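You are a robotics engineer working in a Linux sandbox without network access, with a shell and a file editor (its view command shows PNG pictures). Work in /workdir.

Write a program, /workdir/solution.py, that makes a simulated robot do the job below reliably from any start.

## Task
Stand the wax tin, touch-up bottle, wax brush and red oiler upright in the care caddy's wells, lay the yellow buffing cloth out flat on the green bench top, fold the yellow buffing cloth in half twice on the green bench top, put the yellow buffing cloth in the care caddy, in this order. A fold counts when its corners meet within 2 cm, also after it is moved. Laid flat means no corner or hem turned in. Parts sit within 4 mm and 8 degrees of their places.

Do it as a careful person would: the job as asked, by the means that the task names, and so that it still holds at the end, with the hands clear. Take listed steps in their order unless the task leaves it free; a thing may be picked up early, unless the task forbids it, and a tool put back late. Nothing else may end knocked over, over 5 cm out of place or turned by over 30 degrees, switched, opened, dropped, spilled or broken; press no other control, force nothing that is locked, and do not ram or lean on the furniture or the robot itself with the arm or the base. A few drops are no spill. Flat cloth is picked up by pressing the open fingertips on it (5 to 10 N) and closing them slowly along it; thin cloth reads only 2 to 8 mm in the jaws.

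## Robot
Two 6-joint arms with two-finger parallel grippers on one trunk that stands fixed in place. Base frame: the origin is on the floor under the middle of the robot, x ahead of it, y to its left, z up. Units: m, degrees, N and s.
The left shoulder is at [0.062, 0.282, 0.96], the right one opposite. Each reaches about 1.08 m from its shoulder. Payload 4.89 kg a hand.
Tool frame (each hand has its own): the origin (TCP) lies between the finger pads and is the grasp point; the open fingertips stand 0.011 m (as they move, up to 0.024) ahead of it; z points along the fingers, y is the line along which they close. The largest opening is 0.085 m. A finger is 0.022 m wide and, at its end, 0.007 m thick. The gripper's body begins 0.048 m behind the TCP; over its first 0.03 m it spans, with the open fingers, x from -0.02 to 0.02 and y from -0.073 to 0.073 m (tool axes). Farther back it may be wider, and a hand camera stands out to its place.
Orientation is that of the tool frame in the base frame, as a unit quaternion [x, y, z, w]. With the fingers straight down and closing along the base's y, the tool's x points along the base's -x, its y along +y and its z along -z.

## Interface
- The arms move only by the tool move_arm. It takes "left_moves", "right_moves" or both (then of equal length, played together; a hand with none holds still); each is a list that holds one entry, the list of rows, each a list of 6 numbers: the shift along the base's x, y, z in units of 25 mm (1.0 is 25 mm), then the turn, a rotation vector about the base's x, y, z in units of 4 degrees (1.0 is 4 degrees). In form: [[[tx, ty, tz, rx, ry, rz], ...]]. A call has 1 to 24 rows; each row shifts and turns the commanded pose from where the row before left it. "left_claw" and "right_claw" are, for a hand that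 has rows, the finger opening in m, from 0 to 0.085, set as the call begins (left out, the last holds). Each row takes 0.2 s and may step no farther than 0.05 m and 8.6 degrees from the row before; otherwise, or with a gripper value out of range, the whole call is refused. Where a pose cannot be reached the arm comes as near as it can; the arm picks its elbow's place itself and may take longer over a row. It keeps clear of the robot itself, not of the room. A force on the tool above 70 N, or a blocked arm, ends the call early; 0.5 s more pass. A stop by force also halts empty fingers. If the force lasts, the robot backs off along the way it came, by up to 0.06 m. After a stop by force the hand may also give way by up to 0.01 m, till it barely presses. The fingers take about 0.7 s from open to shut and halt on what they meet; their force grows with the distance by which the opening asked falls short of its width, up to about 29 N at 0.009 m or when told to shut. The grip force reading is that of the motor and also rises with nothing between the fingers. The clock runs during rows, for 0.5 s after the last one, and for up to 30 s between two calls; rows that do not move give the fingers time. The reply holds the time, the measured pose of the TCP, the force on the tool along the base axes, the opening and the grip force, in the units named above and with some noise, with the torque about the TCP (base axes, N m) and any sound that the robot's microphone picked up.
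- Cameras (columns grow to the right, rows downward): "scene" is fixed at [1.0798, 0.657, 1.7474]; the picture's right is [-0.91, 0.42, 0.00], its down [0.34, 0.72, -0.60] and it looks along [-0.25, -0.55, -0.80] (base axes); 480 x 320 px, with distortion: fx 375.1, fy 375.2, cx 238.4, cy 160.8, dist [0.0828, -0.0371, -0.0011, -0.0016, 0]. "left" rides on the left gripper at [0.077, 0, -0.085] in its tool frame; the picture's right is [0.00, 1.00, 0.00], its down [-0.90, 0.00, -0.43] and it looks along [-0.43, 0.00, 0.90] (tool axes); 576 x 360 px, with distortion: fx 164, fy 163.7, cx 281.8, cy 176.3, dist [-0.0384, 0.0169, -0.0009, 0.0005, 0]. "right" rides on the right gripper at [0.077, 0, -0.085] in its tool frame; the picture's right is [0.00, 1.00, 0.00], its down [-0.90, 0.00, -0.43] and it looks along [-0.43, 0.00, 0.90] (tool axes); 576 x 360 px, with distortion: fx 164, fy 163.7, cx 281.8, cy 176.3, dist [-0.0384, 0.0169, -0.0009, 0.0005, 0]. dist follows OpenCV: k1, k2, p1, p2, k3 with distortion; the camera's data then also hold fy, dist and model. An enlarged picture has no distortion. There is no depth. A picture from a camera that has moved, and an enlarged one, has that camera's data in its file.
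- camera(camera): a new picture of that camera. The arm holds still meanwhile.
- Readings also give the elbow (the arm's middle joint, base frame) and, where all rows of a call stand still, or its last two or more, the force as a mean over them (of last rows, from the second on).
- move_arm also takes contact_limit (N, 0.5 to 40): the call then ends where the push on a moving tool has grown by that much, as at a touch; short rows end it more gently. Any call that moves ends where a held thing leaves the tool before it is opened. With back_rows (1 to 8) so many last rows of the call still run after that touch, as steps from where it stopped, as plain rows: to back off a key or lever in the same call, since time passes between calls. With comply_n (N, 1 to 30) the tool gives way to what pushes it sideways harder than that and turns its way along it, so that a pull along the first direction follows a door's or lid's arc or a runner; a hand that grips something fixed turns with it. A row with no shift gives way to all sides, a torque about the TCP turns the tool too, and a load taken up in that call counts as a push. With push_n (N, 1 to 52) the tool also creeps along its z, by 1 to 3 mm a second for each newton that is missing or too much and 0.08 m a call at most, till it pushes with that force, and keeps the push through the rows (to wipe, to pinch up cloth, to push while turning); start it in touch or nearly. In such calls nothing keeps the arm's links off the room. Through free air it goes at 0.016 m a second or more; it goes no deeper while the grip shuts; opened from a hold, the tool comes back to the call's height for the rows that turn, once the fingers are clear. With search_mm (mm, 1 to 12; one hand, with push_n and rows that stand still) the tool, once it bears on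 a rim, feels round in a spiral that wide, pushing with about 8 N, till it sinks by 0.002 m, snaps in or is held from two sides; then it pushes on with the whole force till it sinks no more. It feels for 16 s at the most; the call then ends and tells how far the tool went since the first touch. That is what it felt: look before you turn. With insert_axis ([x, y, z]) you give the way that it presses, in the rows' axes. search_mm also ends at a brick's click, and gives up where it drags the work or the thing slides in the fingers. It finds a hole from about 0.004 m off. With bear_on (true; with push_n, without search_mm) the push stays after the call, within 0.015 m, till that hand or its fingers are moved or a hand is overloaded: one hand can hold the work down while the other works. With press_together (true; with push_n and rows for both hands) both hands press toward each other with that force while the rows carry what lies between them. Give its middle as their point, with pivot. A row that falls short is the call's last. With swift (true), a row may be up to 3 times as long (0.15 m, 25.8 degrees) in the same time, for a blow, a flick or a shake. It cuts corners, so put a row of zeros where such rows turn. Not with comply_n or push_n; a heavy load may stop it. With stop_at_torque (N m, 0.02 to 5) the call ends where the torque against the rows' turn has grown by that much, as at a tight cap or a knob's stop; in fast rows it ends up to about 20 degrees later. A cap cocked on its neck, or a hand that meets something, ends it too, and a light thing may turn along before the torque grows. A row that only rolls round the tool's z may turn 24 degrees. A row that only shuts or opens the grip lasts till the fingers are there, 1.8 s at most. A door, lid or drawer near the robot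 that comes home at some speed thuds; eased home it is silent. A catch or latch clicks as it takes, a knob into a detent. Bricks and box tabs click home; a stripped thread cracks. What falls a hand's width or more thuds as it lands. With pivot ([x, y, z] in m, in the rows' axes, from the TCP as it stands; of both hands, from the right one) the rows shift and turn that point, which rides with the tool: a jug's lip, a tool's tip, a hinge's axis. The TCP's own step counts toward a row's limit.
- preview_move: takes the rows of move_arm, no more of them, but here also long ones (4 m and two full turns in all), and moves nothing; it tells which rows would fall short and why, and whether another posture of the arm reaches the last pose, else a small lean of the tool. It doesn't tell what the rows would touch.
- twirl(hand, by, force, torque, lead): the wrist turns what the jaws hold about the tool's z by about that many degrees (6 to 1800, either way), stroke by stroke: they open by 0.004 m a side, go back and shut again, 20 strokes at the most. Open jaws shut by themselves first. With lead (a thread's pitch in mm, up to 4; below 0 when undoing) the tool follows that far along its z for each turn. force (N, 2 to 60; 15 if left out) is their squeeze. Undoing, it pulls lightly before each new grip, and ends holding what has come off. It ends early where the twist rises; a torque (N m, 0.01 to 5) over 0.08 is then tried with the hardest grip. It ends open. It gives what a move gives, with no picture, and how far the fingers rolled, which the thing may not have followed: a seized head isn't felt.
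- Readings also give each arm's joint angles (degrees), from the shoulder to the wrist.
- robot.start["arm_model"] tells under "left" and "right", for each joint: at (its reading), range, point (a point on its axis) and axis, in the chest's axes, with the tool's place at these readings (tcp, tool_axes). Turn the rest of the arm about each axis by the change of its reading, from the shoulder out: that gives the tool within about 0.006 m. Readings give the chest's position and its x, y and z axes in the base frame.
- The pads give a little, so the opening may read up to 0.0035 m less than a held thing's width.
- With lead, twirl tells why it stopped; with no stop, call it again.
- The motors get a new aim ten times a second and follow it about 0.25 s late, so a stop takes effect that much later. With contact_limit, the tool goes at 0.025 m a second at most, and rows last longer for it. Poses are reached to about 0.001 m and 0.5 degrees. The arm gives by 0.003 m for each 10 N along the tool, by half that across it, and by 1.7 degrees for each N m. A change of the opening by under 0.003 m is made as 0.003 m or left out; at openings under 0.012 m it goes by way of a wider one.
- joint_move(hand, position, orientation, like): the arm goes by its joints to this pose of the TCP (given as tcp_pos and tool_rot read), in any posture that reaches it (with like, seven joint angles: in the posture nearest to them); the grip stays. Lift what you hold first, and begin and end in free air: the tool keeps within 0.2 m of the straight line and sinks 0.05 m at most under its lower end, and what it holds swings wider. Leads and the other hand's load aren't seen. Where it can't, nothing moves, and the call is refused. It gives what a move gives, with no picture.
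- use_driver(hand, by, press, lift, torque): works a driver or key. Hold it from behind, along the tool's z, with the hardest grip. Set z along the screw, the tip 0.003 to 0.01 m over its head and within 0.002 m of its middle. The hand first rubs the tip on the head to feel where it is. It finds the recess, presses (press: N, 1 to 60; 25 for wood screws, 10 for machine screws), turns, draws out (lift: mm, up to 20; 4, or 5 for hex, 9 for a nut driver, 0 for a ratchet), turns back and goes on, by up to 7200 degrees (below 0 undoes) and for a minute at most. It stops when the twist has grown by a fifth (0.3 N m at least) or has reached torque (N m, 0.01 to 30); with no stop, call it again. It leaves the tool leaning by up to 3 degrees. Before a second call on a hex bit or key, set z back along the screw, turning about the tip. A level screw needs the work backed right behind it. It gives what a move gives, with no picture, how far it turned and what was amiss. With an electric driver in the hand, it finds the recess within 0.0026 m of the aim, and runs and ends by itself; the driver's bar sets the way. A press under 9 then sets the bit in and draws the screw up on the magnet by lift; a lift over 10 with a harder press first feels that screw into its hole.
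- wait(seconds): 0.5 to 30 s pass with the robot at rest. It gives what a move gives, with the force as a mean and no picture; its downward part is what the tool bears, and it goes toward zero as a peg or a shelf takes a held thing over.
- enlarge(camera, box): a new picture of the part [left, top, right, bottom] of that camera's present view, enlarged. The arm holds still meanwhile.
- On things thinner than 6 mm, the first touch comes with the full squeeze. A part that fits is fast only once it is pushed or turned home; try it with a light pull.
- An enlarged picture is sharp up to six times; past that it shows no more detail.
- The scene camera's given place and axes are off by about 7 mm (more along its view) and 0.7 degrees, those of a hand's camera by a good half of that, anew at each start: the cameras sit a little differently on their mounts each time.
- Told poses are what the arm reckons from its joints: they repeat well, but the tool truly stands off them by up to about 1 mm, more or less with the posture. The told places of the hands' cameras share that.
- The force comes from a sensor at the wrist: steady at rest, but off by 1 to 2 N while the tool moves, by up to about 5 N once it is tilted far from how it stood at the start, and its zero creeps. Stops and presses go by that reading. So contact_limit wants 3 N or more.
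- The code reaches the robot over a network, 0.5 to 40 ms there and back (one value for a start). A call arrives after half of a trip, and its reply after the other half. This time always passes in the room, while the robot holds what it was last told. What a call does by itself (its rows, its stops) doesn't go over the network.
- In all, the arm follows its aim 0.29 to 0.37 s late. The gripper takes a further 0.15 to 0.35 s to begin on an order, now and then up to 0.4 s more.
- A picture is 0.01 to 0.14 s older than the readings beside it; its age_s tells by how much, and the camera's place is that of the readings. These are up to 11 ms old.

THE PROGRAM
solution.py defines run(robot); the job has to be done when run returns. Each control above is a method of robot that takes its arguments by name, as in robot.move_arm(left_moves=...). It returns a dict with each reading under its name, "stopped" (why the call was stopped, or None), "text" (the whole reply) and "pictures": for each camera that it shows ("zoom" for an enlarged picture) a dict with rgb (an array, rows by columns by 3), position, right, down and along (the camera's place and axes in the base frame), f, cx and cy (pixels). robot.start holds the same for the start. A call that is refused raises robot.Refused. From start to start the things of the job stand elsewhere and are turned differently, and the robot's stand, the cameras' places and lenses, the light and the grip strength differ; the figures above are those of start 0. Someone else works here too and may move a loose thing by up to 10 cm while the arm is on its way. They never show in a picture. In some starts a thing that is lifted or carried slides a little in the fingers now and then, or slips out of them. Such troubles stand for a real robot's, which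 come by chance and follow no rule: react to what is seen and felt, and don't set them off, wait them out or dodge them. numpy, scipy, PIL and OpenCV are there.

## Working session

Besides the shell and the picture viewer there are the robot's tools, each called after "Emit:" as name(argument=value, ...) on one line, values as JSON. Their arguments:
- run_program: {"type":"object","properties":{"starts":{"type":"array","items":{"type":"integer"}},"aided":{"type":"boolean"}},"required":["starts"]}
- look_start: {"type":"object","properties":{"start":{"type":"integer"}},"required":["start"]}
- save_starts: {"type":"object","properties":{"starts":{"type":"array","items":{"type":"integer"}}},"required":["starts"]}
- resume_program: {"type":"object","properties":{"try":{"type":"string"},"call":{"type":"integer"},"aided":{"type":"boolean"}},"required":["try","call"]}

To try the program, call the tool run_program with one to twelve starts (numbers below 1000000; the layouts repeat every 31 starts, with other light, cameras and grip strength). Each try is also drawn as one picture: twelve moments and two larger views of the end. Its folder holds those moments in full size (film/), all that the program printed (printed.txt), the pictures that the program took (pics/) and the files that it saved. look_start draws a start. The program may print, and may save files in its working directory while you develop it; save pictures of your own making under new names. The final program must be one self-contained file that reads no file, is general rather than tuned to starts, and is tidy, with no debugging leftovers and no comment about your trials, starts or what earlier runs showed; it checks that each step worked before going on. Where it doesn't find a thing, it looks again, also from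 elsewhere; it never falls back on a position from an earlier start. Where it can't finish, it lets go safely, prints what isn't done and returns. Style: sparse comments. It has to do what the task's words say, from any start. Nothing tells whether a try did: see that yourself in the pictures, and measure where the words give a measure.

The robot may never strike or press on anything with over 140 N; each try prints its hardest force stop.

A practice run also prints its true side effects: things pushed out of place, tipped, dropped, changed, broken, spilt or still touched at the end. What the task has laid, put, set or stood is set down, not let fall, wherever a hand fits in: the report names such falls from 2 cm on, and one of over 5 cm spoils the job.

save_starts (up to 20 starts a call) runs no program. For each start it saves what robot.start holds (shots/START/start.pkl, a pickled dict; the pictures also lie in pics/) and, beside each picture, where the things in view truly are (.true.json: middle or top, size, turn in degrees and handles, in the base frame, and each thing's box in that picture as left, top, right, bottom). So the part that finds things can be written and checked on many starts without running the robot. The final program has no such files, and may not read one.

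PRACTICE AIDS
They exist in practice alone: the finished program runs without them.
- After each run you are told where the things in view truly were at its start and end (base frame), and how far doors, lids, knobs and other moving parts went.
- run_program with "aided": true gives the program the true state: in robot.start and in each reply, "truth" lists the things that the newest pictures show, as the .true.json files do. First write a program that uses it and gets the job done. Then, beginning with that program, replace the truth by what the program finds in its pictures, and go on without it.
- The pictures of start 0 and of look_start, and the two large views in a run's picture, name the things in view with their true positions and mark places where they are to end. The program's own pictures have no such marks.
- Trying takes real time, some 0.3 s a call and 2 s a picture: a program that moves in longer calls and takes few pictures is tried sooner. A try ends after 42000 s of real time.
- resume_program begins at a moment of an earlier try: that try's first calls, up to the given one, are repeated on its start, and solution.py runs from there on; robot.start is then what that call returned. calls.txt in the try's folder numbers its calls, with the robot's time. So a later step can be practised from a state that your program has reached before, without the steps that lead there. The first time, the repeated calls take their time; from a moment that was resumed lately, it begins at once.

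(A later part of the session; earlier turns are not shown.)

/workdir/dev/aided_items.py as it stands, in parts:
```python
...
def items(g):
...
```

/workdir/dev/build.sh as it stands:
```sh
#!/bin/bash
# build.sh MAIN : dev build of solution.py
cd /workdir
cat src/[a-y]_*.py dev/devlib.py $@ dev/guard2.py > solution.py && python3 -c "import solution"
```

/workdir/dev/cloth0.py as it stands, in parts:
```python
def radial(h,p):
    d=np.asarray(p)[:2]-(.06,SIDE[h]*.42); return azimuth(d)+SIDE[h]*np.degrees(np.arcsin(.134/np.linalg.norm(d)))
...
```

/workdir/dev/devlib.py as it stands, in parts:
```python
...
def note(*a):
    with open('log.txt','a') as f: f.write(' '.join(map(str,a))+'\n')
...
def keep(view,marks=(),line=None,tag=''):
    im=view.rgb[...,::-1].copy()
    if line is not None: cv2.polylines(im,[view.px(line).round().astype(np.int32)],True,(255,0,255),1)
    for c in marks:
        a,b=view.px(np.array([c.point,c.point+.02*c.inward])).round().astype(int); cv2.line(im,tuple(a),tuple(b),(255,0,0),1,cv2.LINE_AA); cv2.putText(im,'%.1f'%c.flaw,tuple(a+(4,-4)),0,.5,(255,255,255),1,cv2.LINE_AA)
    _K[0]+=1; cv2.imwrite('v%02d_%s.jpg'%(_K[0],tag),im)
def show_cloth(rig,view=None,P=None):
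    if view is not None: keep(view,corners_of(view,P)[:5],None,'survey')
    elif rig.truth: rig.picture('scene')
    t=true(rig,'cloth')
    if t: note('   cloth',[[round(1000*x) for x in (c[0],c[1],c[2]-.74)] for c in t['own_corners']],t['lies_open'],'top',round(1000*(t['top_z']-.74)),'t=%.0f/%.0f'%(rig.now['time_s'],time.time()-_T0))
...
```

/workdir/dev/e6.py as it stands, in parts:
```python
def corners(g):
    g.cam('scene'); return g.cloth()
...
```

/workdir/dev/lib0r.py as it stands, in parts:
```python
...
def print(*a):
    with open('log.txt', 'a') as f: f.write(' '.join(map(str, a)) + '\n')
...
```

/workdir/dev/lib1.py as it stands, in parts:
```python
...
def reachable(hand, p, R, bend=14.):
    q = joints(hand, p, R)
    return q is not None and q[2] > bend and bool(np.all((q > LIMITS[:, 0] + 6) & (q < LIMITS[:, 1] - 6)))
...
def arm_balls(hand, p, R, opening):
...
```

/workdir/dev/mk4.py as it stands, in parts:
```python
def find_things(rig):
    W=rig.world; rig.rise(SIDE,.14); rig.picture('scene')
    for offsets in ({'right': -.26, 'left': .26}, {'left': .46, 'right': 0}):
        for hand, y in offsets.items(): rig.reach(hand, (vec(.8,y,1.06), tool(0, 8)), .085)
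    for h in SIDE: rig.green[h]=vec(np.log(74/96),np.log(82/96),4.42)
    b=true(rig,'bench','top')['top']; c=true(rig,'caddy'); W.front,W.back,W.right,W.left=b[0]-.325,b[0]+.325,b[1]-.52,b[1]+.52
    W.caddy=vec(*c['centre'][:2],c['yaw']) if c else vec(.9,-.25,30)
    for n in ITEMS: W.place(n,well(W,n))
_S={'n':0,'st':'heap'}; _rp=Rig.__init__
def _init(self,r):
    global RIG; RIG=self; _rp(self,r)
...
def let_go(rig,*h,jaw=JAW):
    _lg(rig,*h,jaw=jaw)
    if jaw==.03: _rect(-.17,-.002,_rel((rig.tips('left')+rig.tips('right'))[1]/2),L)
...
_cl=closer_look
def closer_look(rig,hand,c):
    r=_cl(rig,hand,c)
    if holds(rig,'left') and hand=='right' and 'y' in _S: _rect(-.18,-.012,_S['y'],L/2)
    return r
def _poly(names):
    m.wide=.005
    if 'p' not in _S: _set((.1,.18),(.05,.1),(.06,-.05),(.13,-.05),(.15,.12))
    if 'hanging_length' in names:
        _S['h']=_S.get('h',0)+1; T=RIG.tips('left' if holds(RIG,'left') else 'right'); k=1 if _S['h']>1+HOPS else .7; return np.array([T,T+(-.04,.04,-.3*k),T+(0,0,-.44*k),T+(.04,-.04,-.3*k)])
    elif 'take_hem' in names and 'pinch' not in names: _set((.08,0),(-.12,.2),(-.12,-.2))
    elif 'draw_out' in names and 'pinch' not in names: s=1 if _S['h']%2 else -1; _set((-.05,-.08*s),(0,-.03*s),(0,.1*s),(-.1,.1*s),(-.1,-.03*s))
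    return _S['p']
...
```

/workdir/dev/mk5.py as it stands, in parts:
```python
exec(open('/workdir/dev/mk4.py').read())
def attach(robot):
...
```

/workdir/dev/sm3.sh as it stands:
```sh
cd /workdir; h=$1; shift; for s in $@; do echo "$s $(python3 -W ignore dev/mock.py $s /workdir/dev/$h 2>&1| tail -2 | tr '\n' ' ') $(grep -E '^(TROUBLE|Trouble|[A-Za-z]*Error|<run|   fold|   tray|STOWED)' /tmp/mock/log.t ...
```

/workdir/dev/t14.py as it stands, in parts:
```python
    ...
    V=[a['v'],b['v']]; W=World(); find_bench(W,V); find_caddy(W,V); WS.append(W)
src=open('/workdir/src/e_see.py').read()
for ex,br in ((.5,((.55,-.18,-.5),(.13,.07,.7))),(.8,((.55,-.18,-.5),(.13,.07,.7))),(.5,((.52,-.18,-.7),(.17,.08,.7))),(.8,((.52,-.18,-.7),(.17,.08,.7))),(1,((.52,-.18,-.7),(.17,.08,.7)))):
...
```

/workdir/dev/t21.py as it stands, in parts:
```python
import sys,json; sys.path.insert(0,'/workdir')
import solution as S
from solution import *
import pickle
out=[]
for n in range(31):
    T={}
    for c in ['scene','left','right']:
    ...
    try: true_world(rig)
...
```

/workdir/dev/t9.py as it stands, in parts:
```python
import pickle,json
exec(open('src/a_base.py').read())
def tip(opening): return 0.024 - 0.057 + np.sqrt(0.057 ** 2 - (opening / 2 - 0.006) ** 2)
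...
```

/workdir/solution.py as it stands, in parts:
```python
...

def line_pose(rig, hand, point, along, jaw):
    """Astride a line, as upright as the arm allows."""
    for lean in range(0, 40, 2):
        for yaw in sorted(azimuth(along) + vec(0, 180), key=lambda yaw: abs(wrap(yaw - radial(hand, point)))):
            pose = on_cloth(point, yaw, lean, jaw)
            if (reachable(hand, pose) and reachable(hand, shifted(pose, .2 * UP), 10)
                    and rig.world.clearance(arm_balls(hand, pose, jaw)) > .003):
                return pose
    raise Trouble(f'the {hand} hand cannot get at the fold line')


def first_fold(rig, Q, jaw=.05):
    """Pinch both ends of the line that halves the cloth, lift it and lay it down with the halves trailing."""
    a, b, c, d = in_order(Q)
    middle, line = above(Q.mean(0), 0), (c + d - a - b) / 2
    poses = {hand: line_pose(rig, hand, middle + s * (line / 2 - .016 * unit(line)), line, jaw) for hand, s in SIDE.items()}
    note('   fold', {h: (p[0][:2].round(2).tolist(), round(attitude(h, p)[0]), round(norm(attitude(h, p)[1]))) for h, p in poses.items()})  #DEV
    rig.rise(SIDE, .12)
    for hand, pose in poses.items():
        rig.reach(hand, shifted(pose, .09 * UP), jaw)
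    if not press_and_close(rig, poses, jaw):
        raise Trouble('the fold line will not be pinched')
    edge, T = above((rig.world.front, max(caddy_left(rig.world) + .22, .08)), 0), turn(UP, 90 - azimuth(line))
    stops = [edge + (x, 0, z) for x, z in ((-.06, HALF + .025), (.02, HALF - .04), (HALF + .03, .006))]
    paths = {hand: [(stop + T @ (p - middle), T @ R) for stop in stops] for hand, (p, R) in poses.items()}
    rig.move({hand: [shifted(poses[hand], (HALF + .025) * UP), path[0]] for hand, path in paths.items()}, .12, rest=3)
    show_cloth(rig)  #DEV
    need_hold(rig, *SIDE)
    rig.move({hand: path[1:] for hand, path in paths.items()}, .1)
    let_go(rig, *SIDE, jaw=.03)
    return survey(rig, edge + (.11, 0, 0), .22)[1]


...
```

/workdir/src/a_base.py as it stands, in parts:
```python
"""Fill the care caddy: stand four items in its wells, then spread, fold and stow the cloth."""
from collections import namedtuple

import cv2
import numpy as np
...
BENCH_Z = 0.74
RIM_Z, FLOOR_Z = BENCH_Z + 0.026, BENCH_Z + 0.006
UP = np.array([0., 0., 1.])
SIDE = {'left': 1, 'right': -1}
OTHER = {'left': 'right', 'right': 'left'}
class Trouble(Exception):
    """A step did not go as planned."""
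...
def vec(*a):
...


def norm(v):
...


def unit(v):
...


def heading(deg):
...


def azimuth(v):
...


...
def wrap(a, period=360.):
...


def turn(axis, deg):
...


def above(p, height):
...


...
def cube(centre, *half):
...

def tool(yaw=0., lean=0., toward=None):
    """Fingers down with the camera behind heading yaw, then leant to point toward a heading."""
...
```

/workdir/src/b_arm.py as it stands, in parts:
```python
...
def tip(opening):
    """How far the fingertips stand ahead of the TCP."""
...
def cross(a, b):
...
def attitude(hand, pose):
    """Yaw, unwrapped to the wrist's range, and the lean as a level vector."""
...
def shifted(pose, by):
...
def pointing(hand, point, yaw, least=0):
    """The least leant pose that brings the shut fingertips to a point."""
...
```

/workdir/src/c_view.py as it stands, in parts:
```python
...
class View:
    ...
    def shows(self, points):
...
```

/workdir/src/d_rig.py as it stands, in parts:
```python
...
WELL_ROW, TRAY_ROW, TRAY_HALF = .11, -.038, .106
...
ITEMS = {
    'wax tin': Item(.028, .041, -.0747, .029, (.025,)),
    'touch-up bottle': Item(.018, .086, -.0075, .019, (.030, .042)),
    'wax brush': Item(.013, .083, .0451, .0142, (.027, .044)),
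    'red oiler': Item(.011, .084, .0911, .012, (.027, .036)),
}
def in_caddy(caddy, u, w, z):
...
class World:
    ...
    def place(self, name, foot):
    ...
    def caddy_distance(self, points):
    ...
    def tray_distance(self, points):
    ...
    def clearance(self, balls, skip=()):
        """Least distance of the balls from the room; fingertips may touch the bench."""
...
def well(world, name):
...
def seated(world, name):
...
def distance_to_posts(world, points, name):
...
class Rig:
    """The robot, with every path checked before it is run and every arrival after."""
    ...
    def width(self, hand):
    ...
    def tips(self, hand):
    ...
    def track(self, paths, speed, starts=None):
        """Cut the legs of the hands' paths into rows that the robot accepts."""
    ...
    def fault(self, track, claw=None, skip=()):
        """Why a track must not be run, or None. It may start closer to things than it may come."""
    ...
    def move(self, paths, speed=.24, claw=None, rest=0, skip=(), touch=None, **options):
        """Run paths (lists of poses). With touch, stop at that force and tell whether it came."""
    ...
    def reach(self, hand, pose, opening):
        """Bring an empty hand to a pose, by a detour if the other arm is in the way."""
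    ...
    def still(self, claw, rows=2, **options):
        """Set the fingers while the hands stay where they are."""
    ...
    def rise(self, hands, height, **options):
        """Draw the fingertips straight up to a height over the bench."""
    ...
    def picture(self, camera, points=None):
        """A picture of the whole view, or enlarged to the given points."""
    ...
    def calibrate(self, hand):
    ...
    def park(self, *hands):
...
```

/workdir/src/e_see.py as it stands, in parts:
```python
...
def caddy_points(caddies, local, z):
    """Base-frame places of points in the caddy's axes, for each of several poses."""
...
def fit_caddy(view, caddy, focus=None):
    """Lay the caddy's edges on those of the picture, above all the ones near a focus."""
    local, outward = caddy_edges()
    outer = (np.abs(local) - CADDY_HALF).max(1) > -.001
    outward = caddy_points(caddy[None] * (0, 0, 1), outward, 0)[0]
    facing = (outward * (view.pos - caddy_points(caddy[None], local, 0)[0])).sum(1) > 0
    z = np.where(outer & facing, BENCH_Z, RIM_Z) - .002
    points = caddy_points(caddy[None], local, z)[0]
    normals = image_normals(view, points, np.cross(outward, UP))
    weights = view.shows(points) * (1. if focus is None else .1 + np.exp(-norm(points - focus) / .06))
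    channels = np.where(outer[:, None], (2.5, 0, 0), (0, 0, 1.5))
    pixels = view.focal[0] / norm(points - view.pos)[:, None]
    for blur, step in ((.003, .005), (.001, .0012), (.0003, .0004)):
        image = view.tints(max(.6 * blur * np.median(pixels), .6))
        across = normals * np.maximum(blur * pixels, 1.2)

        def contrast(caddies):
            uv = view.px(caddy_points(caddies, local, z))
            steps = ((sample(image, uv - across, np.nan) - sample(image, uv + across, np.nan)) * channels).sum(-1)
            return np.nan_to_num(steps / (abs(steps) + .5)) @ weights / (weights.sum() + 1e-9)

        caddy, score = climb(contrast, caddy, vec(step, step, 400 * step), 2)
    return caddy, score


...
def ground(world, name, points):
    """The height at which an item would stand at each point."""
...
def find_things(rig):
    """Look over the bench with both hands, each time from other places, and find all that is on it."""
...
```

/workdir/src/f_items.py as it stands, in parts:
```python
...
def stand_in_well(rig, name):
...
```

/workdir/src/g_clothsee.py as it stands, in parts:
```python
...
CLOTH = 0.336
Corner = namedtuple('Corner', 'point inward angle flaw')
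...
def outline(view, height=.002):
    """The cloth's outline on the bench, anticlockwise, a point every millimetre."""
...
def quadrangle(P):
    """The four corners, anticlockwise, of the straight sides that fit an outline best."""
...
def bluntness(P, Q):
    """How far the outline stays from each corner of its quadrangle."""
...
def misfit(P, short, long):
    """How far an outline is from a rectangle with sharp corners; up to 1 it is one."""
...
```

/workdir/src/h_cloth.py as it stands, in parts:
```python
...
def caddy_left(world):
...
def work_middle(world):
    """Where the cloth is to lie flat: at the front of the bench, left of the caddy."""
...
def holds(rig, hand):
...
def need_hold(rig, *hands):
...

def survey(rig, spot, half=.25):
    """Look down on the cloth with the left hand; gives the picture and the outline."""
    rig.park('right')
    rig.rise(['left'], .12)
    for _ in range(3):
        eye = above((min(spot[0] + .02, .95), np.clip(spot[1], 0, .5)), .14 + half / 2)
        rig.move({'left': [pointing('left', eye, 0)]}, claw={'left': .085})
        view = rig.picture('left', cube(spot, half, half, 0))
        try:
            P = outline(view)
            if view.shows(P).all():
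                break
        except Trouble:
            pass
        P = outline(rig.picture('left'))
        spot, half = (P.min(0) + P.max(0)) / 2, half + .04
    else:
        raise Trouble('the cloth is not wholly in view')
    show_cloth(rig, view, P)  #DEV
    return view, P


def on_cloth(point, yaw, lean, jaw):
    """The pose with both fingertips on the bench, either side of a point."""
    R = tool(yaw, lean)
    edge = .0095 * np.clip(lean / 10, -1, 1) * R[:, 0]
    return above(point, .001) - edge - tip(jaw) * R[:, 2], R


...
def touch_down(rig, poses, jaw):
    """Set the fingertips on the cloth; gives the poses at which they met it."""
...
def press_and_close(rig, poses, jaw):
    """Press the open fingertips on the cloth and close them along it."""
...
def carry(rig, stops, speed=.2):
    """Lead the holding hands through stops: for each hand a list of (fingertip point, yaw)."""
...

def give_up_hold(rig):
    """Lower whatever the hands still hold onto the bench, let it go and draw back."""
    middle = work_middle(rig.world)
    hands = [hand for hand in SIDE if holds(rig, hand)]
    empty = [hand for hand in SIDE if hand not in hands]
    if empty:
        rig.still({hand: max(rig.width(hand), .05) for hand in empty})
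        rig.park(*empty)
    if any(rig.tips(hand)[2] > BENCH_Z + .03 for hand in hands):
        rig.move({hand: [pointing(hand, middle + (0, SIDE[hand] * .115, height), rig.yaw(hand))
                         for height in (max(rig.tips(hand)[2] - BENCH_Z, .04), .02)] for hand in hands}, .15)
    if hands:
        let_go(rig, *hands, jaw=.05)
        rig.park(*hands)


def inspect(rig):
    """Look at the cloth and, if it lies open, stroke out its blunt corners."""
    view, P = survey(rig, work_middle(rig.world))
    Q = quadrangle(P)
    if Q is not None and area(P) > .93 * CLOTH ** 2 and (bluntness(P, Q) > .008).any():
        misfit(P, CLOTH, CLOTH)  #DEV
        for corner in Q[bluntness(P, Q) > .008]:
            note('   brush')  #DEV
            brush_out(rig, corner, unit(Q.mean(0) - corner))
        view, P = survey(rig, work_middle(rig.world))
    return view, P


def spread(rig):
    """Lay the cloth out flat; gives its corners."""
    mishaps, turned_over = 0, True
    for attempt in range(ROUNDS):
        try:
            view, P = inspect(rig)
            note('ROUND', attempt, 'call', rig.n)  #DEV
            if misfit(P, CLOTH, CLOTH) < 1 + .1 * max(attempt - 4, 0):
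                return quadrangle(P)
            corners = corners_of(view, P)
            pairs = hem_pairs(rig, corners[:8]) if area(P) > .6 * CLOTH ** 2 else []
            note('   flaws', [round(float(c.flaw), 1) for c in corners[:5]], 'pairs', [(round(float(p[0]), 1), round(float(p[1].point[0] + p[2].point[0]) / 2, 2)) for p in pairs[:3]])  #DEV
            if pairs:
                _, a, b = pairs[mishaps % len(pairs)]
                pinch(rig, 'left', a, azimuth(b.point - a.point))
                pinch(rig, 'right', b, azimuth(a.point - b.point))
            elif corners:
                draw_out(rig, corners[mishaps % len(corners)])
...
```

```bash
cd /workdir && cp src/i_fold.py dev/i_fold_v6.py && cp src/h_cloth.py dev/h_cloth_v4.py && python3 - <<'E'
s=open('src/e_see.py').read()
s=s.replace("RIM_Z) - .002\n","RIM_Z) - .002  # edges show a little low\n")
open('src/e_see.py','w').write(s)

s=open('src/h_cloth.py').read()
a=s.index('def survey('); b=s.index('def on_cloth(')
s=s[:a]+'''def survey(rig, spot=None, half=.25, hand='left'):
    """Look down on the cloth, from elsewhere if it is not wholly in view; gives the picture and the outline."""
    spot = work_middle(rig.world) if spot is None else spot
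    rig.park(OTHER[hand])
    rig.rise([hand], .12)
    for _ in range(3):
        eye = vec(min(spot[0] + .02, .95), SIDE[hand] * np.clip(SIDE[hand] * spot[1], 0, .5), BENCH_Z + .14 + half / 2)
        rig.reach(hand, pointing(hand, eye, 0), .085)
        view = rig.picture(hand, cube(spot, half, half, 0))
        try:
            P = outline(view)
            if view.shows(P).all():
                break
        except Trouble:
            pass
        P = outline(rig.picture(hand))
        spot, half = (P.min(0) + P.max(0)) / 2, half + .04
    else:
        raise Trouble('the cloth is not wholly in view')
    show_cloth(rig, view, P)  #DEV
    return view, P


'''+s[b:]
s=s.replace("survey(rig, work_middle(rig.world))","survey(rig)")
a=s.index('def give_up_hold('); b=s.index('def inspect(')
s=s[:a]+'''def give_up_hold(rig):
    """Lower whatever the hands still hold onto the bench, let it go and draw back."""
    middle = work_middle(rig.world)
    hands = [hand for hand in SIDE if holds(rig, hand)]
    for hand in set(SIDE) - set(hands):
        with suppress(Trouble):
            rig.still({hand: max(rig.width(hand), .04)})
            rig.park(hand)
    with suppress(Trouble):
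        if any(rig.tips(hand)[2] > BENCH_Z + .03 for hand in hands):
            high = max(max(rig.tips(hand)[2] for hand in hands) - BENCH_Z, .04)
            rig.move({hand: [pointing(hand, middle + (0, SIDE[hand] * .085, height), rig.yaw(hand)) for height in (high, .02)]
                      for hand in hands}, .15)
    for hand in hands:
        with suppress(Trouble):
            let_go(rig, hand)
            rig.park(hand)


def fetch(rig):
    """Bring back a cloth that has come to lie in the caddy or beside it, out of the left hand's reach."""
    world = rig.world
    P = survey(rig, in_caddy(world.caddy, 0, TRAY_ROW, BENCH_Z), .3, 'right')[1]
    spots = (P[::10] + vec(.2, .5, .8)[:, None, None] * (P.mean(0) - P[::10])).reshape(-1, 3)
    depth = [cv2.pointPolygonTest(P[:, :2].astype(np.float32), tuple(spot[:2]), True) for spot in spots]
    room = np.minimum(np.maximum(world.caddy_distance(spots), -world.tray_distance(spots)), distance_to_posts(world, spots, None) / 2)
    spot = spots[np.argmax(np.minimum(depth, room - .015))]
    pose = shifted(line_pose(rig, 'right', spot, heading(world.caddy[2] + 90), .06), (ground(world, 'wax tin', spot) - BENCH_Z) * UP)
    rig.reach('right', shifted(pose, .12 * UP), .06)
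    if not press_and_close(rig, {'right': pose}, .06):
        raise Trouble('the cloth will not be pinched')
    middle = work_middle(world)
    carry(rig, {'right': [(point, rig.yaw('right')) for point in
                          (above(spot, .45), middle + (0, -.08, .45), middle + (0, -.08, .25), middle + (0, .04, .02))]})
    let_go(rig, 'right')


'''+s[b:]
# line_pose moves up beside corner_pose
f=open('src/i_fold.py').read()
a=f.index('def line_pose('); b=f.index('def first_fold(')
s=s.replace('def closer_look(',f[a:b].replace('at the fold line','at the cloth')+'def closer_look(')
s=s.replace('''    """Lay the cloth out flat; gives its corners."""''','''    """Lay the cloth out flat."""''').replace("                return quadrangle(P)\n            corners","                return\n            corners")
open('src/h_cloth.py','w').write(s)

s=open('src/a_base.py').read()
s=s.replace("from collections import namedtuple\n","from collections import namedtuple\nfrom contextlib import suppress\n")
open('src/a_base.py','w').write(s)
E
cat > src/i_fold.py <<'E'


# ---------------------------------------------------------------- folding and stowing

HALF = CLOTH / 2
SPLAY, CARRY_LEAN = 8, 42
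SHELF_JAW, BITE, SIDE_INSET = .036, .026, .02
CREEP = .004  # how far the top half draws back as the folded cloth is laid in the tray


def in_order(Q):
    """Corners from the near right one on, anticlockwise."""
    return np.roll(Q, -np.argmin(Q[:, 0] + Q[:, 1]), 0)


def first_fold(rig, Q, jaw=.05):
    """Pinch both ends of the line that halves the cloth, lift it and lay it down with the halves trailing."""
    a, b, c, d = in_order(Q)
    middle, line = above(Q.mean(0), 0), (c + d - a - b) / 2
    poses = {hand: line_pose(rig, hand, middle + s * (line / 2 - .016 * unit(line)), line, jaw) for hand, s in SIDE.items()}
    note('   fold', {h: (p[0][:2].round(2).tolist(), round(attitude(h, p)[0]), round(norm(attitude(h, p)[1]))) for h, p in poses.items()})  #DEV
    for hand, pose in poses.items():
        rig.reach(hand, shifted(pose, .09 * UP), jaw)
    if not press_and_close(rig, poses, jaw):
        raise Trouble('the fold line will not be pinched')
    edge, T = above((rig.world.front, max(caddy_left(rig.world) + .22, .08)), 0), turn(UP, 90 - azimuth(line))
    stops = [edge + (x, 0, z) for x, z in ((-.06, HALF + .025), (.02, HALF - .04), (HALF + .03, .006))]
    paths = {hand: [(stop + T @ (p - middle), T @ R) for stop in stops] for hand, (p, R) in poses.items()}
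    rig.move({hand: [shifted(poses[hand], (HALF + .025) * UP), path[0]] for hand, path in paths.items()}, .12, rest=3)
    show_cloth(rig)  #DEV
    need_hold(rig, *SIDE)
    rig.move({hand: path[1:] for hand, path in paths.items()}, .1)
    let_go(rig, *SIDE, jaw=.03)


def slide(rig, paths, jaw):
    """Press fingertips on the cloth and lead them through poses."""
    for hand, path in paths.items():
        rig.reach(hand, shifted(path[0], .07 * UP), jaw)
    depth = touch_down(rig, {hand: path[0] for hand, path in paths.items()}, jaw)
    rig.move({hand: [shifted(pose, depth[hand]) for pose in path[1:]] for hand, path in paths.items()}, .05, rest=1, push_n=4)
    rig.rise(paths, .1, speed=.15)


def turn_strip(rig, Q):
    """Turn the folded strip end-on to the front edge, its closed side to the left."""
    a, b, c, d = in_order(Q)
    start, slant = Q.mean(0), azimuth(c + d - a - b)
    goal = above((rig.world.front + HALF + .01, max(caddy_left(rig.world) + .14, .06)), 0)
    stops = [(start + (goal - start) * (min(2 * t, 1), t * t, 0), slant + t * (180 - slant)) for t in np.linspace(0, 1, 7)]
    slide(rig, {'left': [on_cloth(middle + .12 * heading(course), course - 180, 20, .03) for middle, course in stops],
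                'right': [pointing('right', middle - .12 * heading(course), course - 180) for middle, course in stops]}, .03)


def level(hand, point, lean, jaw=0.):
    """Fingers closing up and down, pitched to point away from the robot, with the lower one's tip at a point."""
    R = turn(heading(-90), lean) @ tool(-90 * SIDE[hand], SPLAY)
    return point + jaw / 2 * SIDE[hand] * R[:, 1] - tip(jaw) * R[:, 2], R


def feed(rig, corner, aside, overhang, handle):
    """Hold the right hand's lower finger flush with the bench, slide a corner of the cloth onto it and grip."""
    shelf = above((rig.world.front - .004, corner[1] + aside), -.003)
    rig.reach('right', level('right', shelf + (-.06, -.08, .15), 30, SHELF_JAW), SHELF_JAW)
    rig.move({'right': [level('right', shelf + by, 84, SHELF_JAW) for by in (vec(-.05, -.03, .03), vec(-.012, 0, 0))]})
    rig.move({'right': [level('right', shelf, 84, SHELF_JAW)]}, touch=4)
    shift = vec(rig.world.front - overhang - corner[0], 0, 0)
    slide(rig, {'left': [on_cloth(point, 0, 0, .05) for point in (handle, handle + shift)]}, .05)
    show_cloth(rig)  #DEV
    keep(rig.picture('right', cube(shelf + (0, .04, 0), .06, .1, .04)), tag='level')  #DEV
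    rig.still({'right': 0}, 3)
    note('   level grip', rig.width('right'))  #DEV
    need_hold(rig, 'right')
    return shelf[1]


def second_fold(rig, Q):
    """Take the strip's near end by its faces, lay the strip out and bring that end back over it."""
    a, b, c, d = in_order(Q)
    y = feed(rig, a, SIDE_INSET, BITE + .005, (a + d) / 2 + .075 * unit(b - a))
    apart = HALF - 2 * SIDE_INSET
    grip = above((rig.world.front - .004, y + apart), 0)
    rig.move({'left': [level('left', grip + by, lean, .05) for by, lean in
                       ((vec(-.04, .04, .12), 20), (vec(-.05, 0, -.005), 60), (vec(-.03, 0, -.022), 60))]}, claw={'left': .05})
    rig.move({'left': [level('left', grip + (-.003, 0, z), 60, .05) for z in (-.022, 0)]}, .06)
    keep(rig.picture('left', cube(grip - (0, .04, 0), .06, .1, .04)), tag='level')  #DEV
    rig.still({'left': 0}, 3)
    note('   level grip', rig.width('left'))  #DEV
    show_cloth(rig)  #DEV

    def lead(right, along, stops, speed):
        need_hold(rig, *SIDE)
        rig.move({hand: [level(hand, right + (hand == 'left') * apart * along + (x, 0, z), lean) for x, z, lean in stops]
                  for hand in SIDE}, speed, rest=1)
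        show_cloth(rig)  #DEV

    right = above((rig.world.front, y), 0)
    lead(right, heading(90), ((0, .05, 58), (.05, .22, 30), (.05, .34, 25), (-.04, .34, 25)), .15)
    lead(right, heading(90), ((-.04, .26, 25), (.28, .1, 30), (.19, .125, 30)), .13)
    near = {hand: closer_look(rig, hand, Corner(right + (.02, apart / 2 + s * HALF / 2, 0), heading(-45 * s), 90, 0)).point
            for hand, s in SIDE.items()}
    along = unit(near['left'] - near['right'])
    goal = above(near['right'] + (SIDE_INSET - CREEP) * along + (BITE - CREEP) * cross(along, UP), 0)
    lead(goal, along, ((.07, .075, 45), (0, .018, 58)), .08)
    rig.still(dict.fromkeys(SIDE, .02), 3)
    rig.move({hand: [shifted(rig.pose(hand), vec(*by)) for by in ((-.04, 0, .01), (-.04, 0, .08))] for hand in SIDE}, .1)


def turn_stack(rig, Q):
    """Turn the folded cloth till its own four corners, the near right ones, point at the front edge."""
    stack, middle = in_order(Q)[0], Q.mean(0)
    twist = wrap(180 + SPLAY - azimuth(stack - middle))
    goal = above((rig.world.front + norm(stack - middle) + .005, max(middle[1], caddy_left(rig.world) + .13)), 0)
    slide(rig, {'left': [on_cloth(middle, -twist, 0, .07), on_cloth(goal, 0, 0, .07)]}, .07)


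def tray_path(rig, start):
    """The best way from a pose to trail the hanging cloth along a diagonal of the tray and draw back.

    The fingers stay leant to the same side throughout, so that the cloth's weight keeps its layers together.
    """
    middle = in_caddy(rig.world.caddy, 0, TRAY_ROW, FLOOR_Z)
    half = HALF / np.sqrt(2)
    hang = 2 * half - .035
    options = [(abs(wrap(yaw - 180 - radial('right', middle))) / 4 - lean, yaw, lean)
               for yaw in rig.world.caddy[2] + vec(45, 135, 225, 315) for lean in range(10, 41, 5)]
    for _, yaw, last in sorted(options):
        end = middle + (hang - half - .002) * heading(yaw) + .014 * UP
        stops = [(hang - .02, hang + .09, CARRY_LEAN), (hang - .02, hang + .02, CARRY_LEAN), (hang - .06, hang - .04, CARRY_LEAN),
                 (.07, .06, CARRY_LEAN), (0, 0, last), (-.02, .035, last), (-.02, .1, last)]
        path = [(end - back * heading(yaw) + height * UP - tip(0) * R[:, 2], R)
                for back, height, lean in stops for R in [tool(yaw - 90, lean, yaw + 180)]]
        if (reachable('right', path[1], 12) and rig.world.clearance(arm_balls('right', path[4], .03)) > .002
                and not rig.fault(rig.track({'right': path}, .24, {'right': start}), {'right': .03})):
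            note('   tray way %.0f (%.0f) lean %d' % (wrap(yaw - rig.world.caddy[2]), yaw, last))  #DEV
            return path
    raise Trouble('the right hand cannot bring the cloth into the caddy')


def stow(rig, Q):
    """Take the cloth's four corners by their faces and trail it into the tray."""
    stack = Q[np.argmin(Q[:, 0])]
    y = feed(rig, stack, .004, .04, (stack + 3 * Q.mean(0)) / 4)
    rig.park('left')
    rig.move({'right': [level('right', above((rig.world.front + x, y), z), lean) for x, z, lean in
                        ((0, .04, 80), (.03, .14, 50), (.08, .28, CARRY_LEAN))]}, .12)
    show_cloth(rig)  #DEV
    path = tray_path(rig, rig.pose('right'))
    need_hold(rig, 'right')
    rig.move({'right': path[:2]}, .15, rest=3)
    need_hold(rig, 'right')
    rig.move({'right': path[2:5]}, .1)
    show_cloth(rig)  #DEV
    rig.still({'right': .03}, 4)
    rig.move({'right': path[5:]}, .1, skip=['caddy'])
    view = survey(rig, in_caddy(rig.world.caddy, 0, TRAY_ROW, BENCH_Z), .16, 'right')[0]
    P = outline(view, .012)
    note('   in tray %.0f misfit %.1f' % (1000 * rig.world.tray_distance(P).max(), misfit(P, HALF, HALF)))  #DEV
    if rig.world.tray_distance(P).max() > .01 or misfit(P, HALF, HALF) > 3:
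        raise Trouble('the cloth does not lie folded in the tray')
E
cat > src/z_run.py <<'E'


# ---------------------------------------------------------------- the job

# each step with the rectangle that the cloth has to show before it
CLOTH_STEPS = ((first_fold, CLOTH, CLOTH), (turn_strip, HALF, CLOTH), (second_fold, HALF, CLOTH),
               (turn_stack, HALF, HALF), (stow, HALF, HALF))


def fill_wells(rig):
    find_things(rig)
    for name in ITEMS:
        stand_in_well(rig, name)
    del rig.world.posts['cloth']


def cloth_step(rig, step, short, long):
    """Do a step if the cloth has the right shape, and once more if a mishap has left it as it lay."""
    before = None
    for _ in range(3):
        P = survey(rig)[1]
        note('STEP', step.__name__, rig.n)  #DEV
        if misfit(P, short, long) > 1.7 or before is not None and norm(P.mean(0) - before) > .02:
            raise Trouble('the cloth does not lie as it should')
        before = P.mean(0)
        try:
            return step(rig, quadrangle(P))
        except Trouble as trouble:
            note('TROUBLE', trouble)  #DEV
            give_up_hold(rig)
            if step in (turn_strip, turn_stack):
                raise
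    raise Trouble('the cloth cannot be folded and stowed')


def fold_and_stow(rig):
    """Whenever the cloth comes out wrong, begin again by spreading it."""
    for attempt in range(4):
        try:
            if attempt and not within_left_reach(rig):
                fetch(rig)
            spread(rig)
            note('FLAT', rig.n)  #DEV
            for step, short, long in CLOTH_STEPS:
                if step is turn_stack:
                    fill_wells(rig)
                cloth_step(rig, step, short, long)
            note('STOWED', rig.n)  #DEV
            return
        except Trouble as trouble:
            note('TROUBLE', trouble)  #DEV
            last = trouble
            give_up_hold(rig)
    raise last


def within_left_reach(rig):
    with suppress(Trouble):
        P = survey(rig)[1]
        return rig.world.caddy_distance(P).min() > 0 and P[:, 1].mean() > -.08
    return False


def run(robot):
    rig = Rig(robot)
    try:
        for hand in SIDE:
            rig.calibrate(hand)
        fill_wells(rig)
        note('ITEMS DONE', rig.n, rig.now['time_s'])  #DEV
        fold_and_stow(rig)
    except Trouble as trouble:
        missing = [name for name in ITEMS if rig.world.caddy is None or not seated(rig.world, name)]
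        print(f'Stopped because {trouble}. Not done:', *[f'standing the {name} in its well;' for name in missing],
              'folding the cloth and putting it in the caddy.')
    for hand in SIDE:
        with suppress(Trouble):
            rig.park(hand)
E
python3 - <<'E'
s=open('/workdir/dev/mk4.py').read()
s=s.replace("    for n in ITEMS: W.place(n,well(W,n))\n","    for n in ITEMS: W.place(n,well(W,n))\n    W.posts['cloth']=[]\n")
s=s.replace("def _poly(names):\n    m.wide=.005\n","def _poly(names):\n    m.wide=.005\n    if 'stow' in names and 'survey' in names: return caddy_points(RIG.world.caddy[None],vec((.08,.04),(-.08,.04),(-.08,-.12),(.08,-.12)),.752)[0]\n")
open('/workdir/dev/mk4.py','w').write(s)
E
bash dev/build.sh src/z_run.py; bash dev/sm3.sh mk4.py 21 20 2 29 13 16 9 19 22 15; cd /tmp/mock && python3 /workdir/dev/t21.py | sed 's/lean /L/g; s/tilt /T/g'
```

```text
21 sim 369.3999999999909     fold {'left': ([0.8, 0.26], -90, 0), 'right': ([0.79, -0.04], 90, 0)}    tray way 45 (134) lean 35 STOWED 256 
20 sim 637.3000000000062     fold {'left': ([0.8, 0.39], 90, 0), 'right': ([0.8, 0.08], 90, 2)}    tray way 45 (188) lean 35 STOWED 419 
2 sim 345.99999999999164     fold {'left': ([0.85, 0.28], 90, 0), 'right': ([0.85, -0.02], 90, 0)}    tray way -45 (139) lean 35 STOWED 238 
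29 sim 379.6999999999904     fold {'left': ([0.84, 0.3], 90, 0), 'right': ([0.84, -0.0], 90, 2)}    tray way -45 (218) lean 35 STOWED 259 
13 sim 372.7999999999907     fold {'left': ([0.8, 0.35], 90, 0), 'right': ([0.8, 0.05], 90, 0)}    tray way 45 (176) lean 35 STOWED 256 
16 sim 347.7999999999916     fold {'left': ([0.79, 0.26], -90, 0), 'right': ([0.79, -0.04], 90, 0)}    tray way 45 (158) lean 35 STOWED 238 
9 sim 373.19999999999067     fold {'left': ([0.79, 0.34], 90, 0), 'right': ([0.79, 0.04], 90, 0)}    tray way 135 (172) lean 35 STOWED 256 
19 sim 372.7999999999907     fold {'left': ([0.8, 0.26], -90, 0), 'right': ([0.8, -0.05], 90, 0)}    tray way 45 (209) lean 35 STOWED 256 
22 sim 349.5999999999915     fold {'left': ([0.8, 0.26], -90, 0), 'right': ([0.8, -0.04], 90, 0)}    tray way 135 (144) lean 35 STOWED 238 
15 sim 374.89999999999065     fold {'left': ([0.79, 0.26], -90, 0), 'right': ([0.79, -0.04], 90, 0)}    tray way -135 (188) lean 35 STOWED 257 
0: 135 (213) L20 |1: -135 (184) L20 |2: -45 (139) L20 |3: -45 (170) L20 |4: 135 (219) L20 |5: 45 (197) L20 |6: 45 (197) L20 |7: -45 (176) L20 |8: -135 (195) L20 |9: 135 (172) L20 |10: -135 (189) L20 |11: 135 (224) L20 |12: 135 (225) L20 |13: 45 (176) L20 |14: -45 (196) L20 |15: -135 (188) L20 |16: 45 (158) L20 |17: -45 (226) L20 |18: 45 (178) L20 |19: 45 (209) L20 |20: 45 (188) L20 |21: 45 (134) L20 |22: 135 (144) L20 |23: 135 (183) L20 |24: -45 (150) L20 |25: 45 (202) L20 |26: -45 (170) L20 |27: -45 (211) L20 |28: -135 (184) L20 |29: -45 (218) L20 |30: -135 (196) L20
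```

```bash
cd /workdir && python3 - <<'E'
s=open('src/z_run.py').read()
a=s.index('def cloth_step('); b=s.index('def fold_and_stow(')
s=s[:a]+'''def cloth_step(rig, step, short, long):
    """Do a step if the cloth has the right shape, and again if a mishap has left it as it lay."""
    before = None
    for _ in range(3):
        P = survey(rig)[1]
        note('STEP', step.__name__, rig.n)  #DEV
        if misfit(P, short, long) > 1.7 or before is not None and bluntness(P, before).max() > .02:
            raise Trouble('the cloth does not lie as it should')
        before = quadrangle(P)
        try:
            return step(rig, before)
        except Trouble as trouble:
            note('TROUBLE', trouble)  #DEV
            give_up_hold(rig)
    raise Trouble('the cloth cannot be folded and stowed')


'''+s[b:]
open('src/z_run.py','w').write(s)
E
bash dev/build.sh src/z_run.py; bash dev/sm3.sh mk4.py 21
```

```text
21 sim 369.3999999999909     fold {'left': ([0.8, 0.26], -90, 0), 'right': ([0.79, -0.04], 90, 0)}    tray way 45 (134) lean 35 STOWED 256 
```

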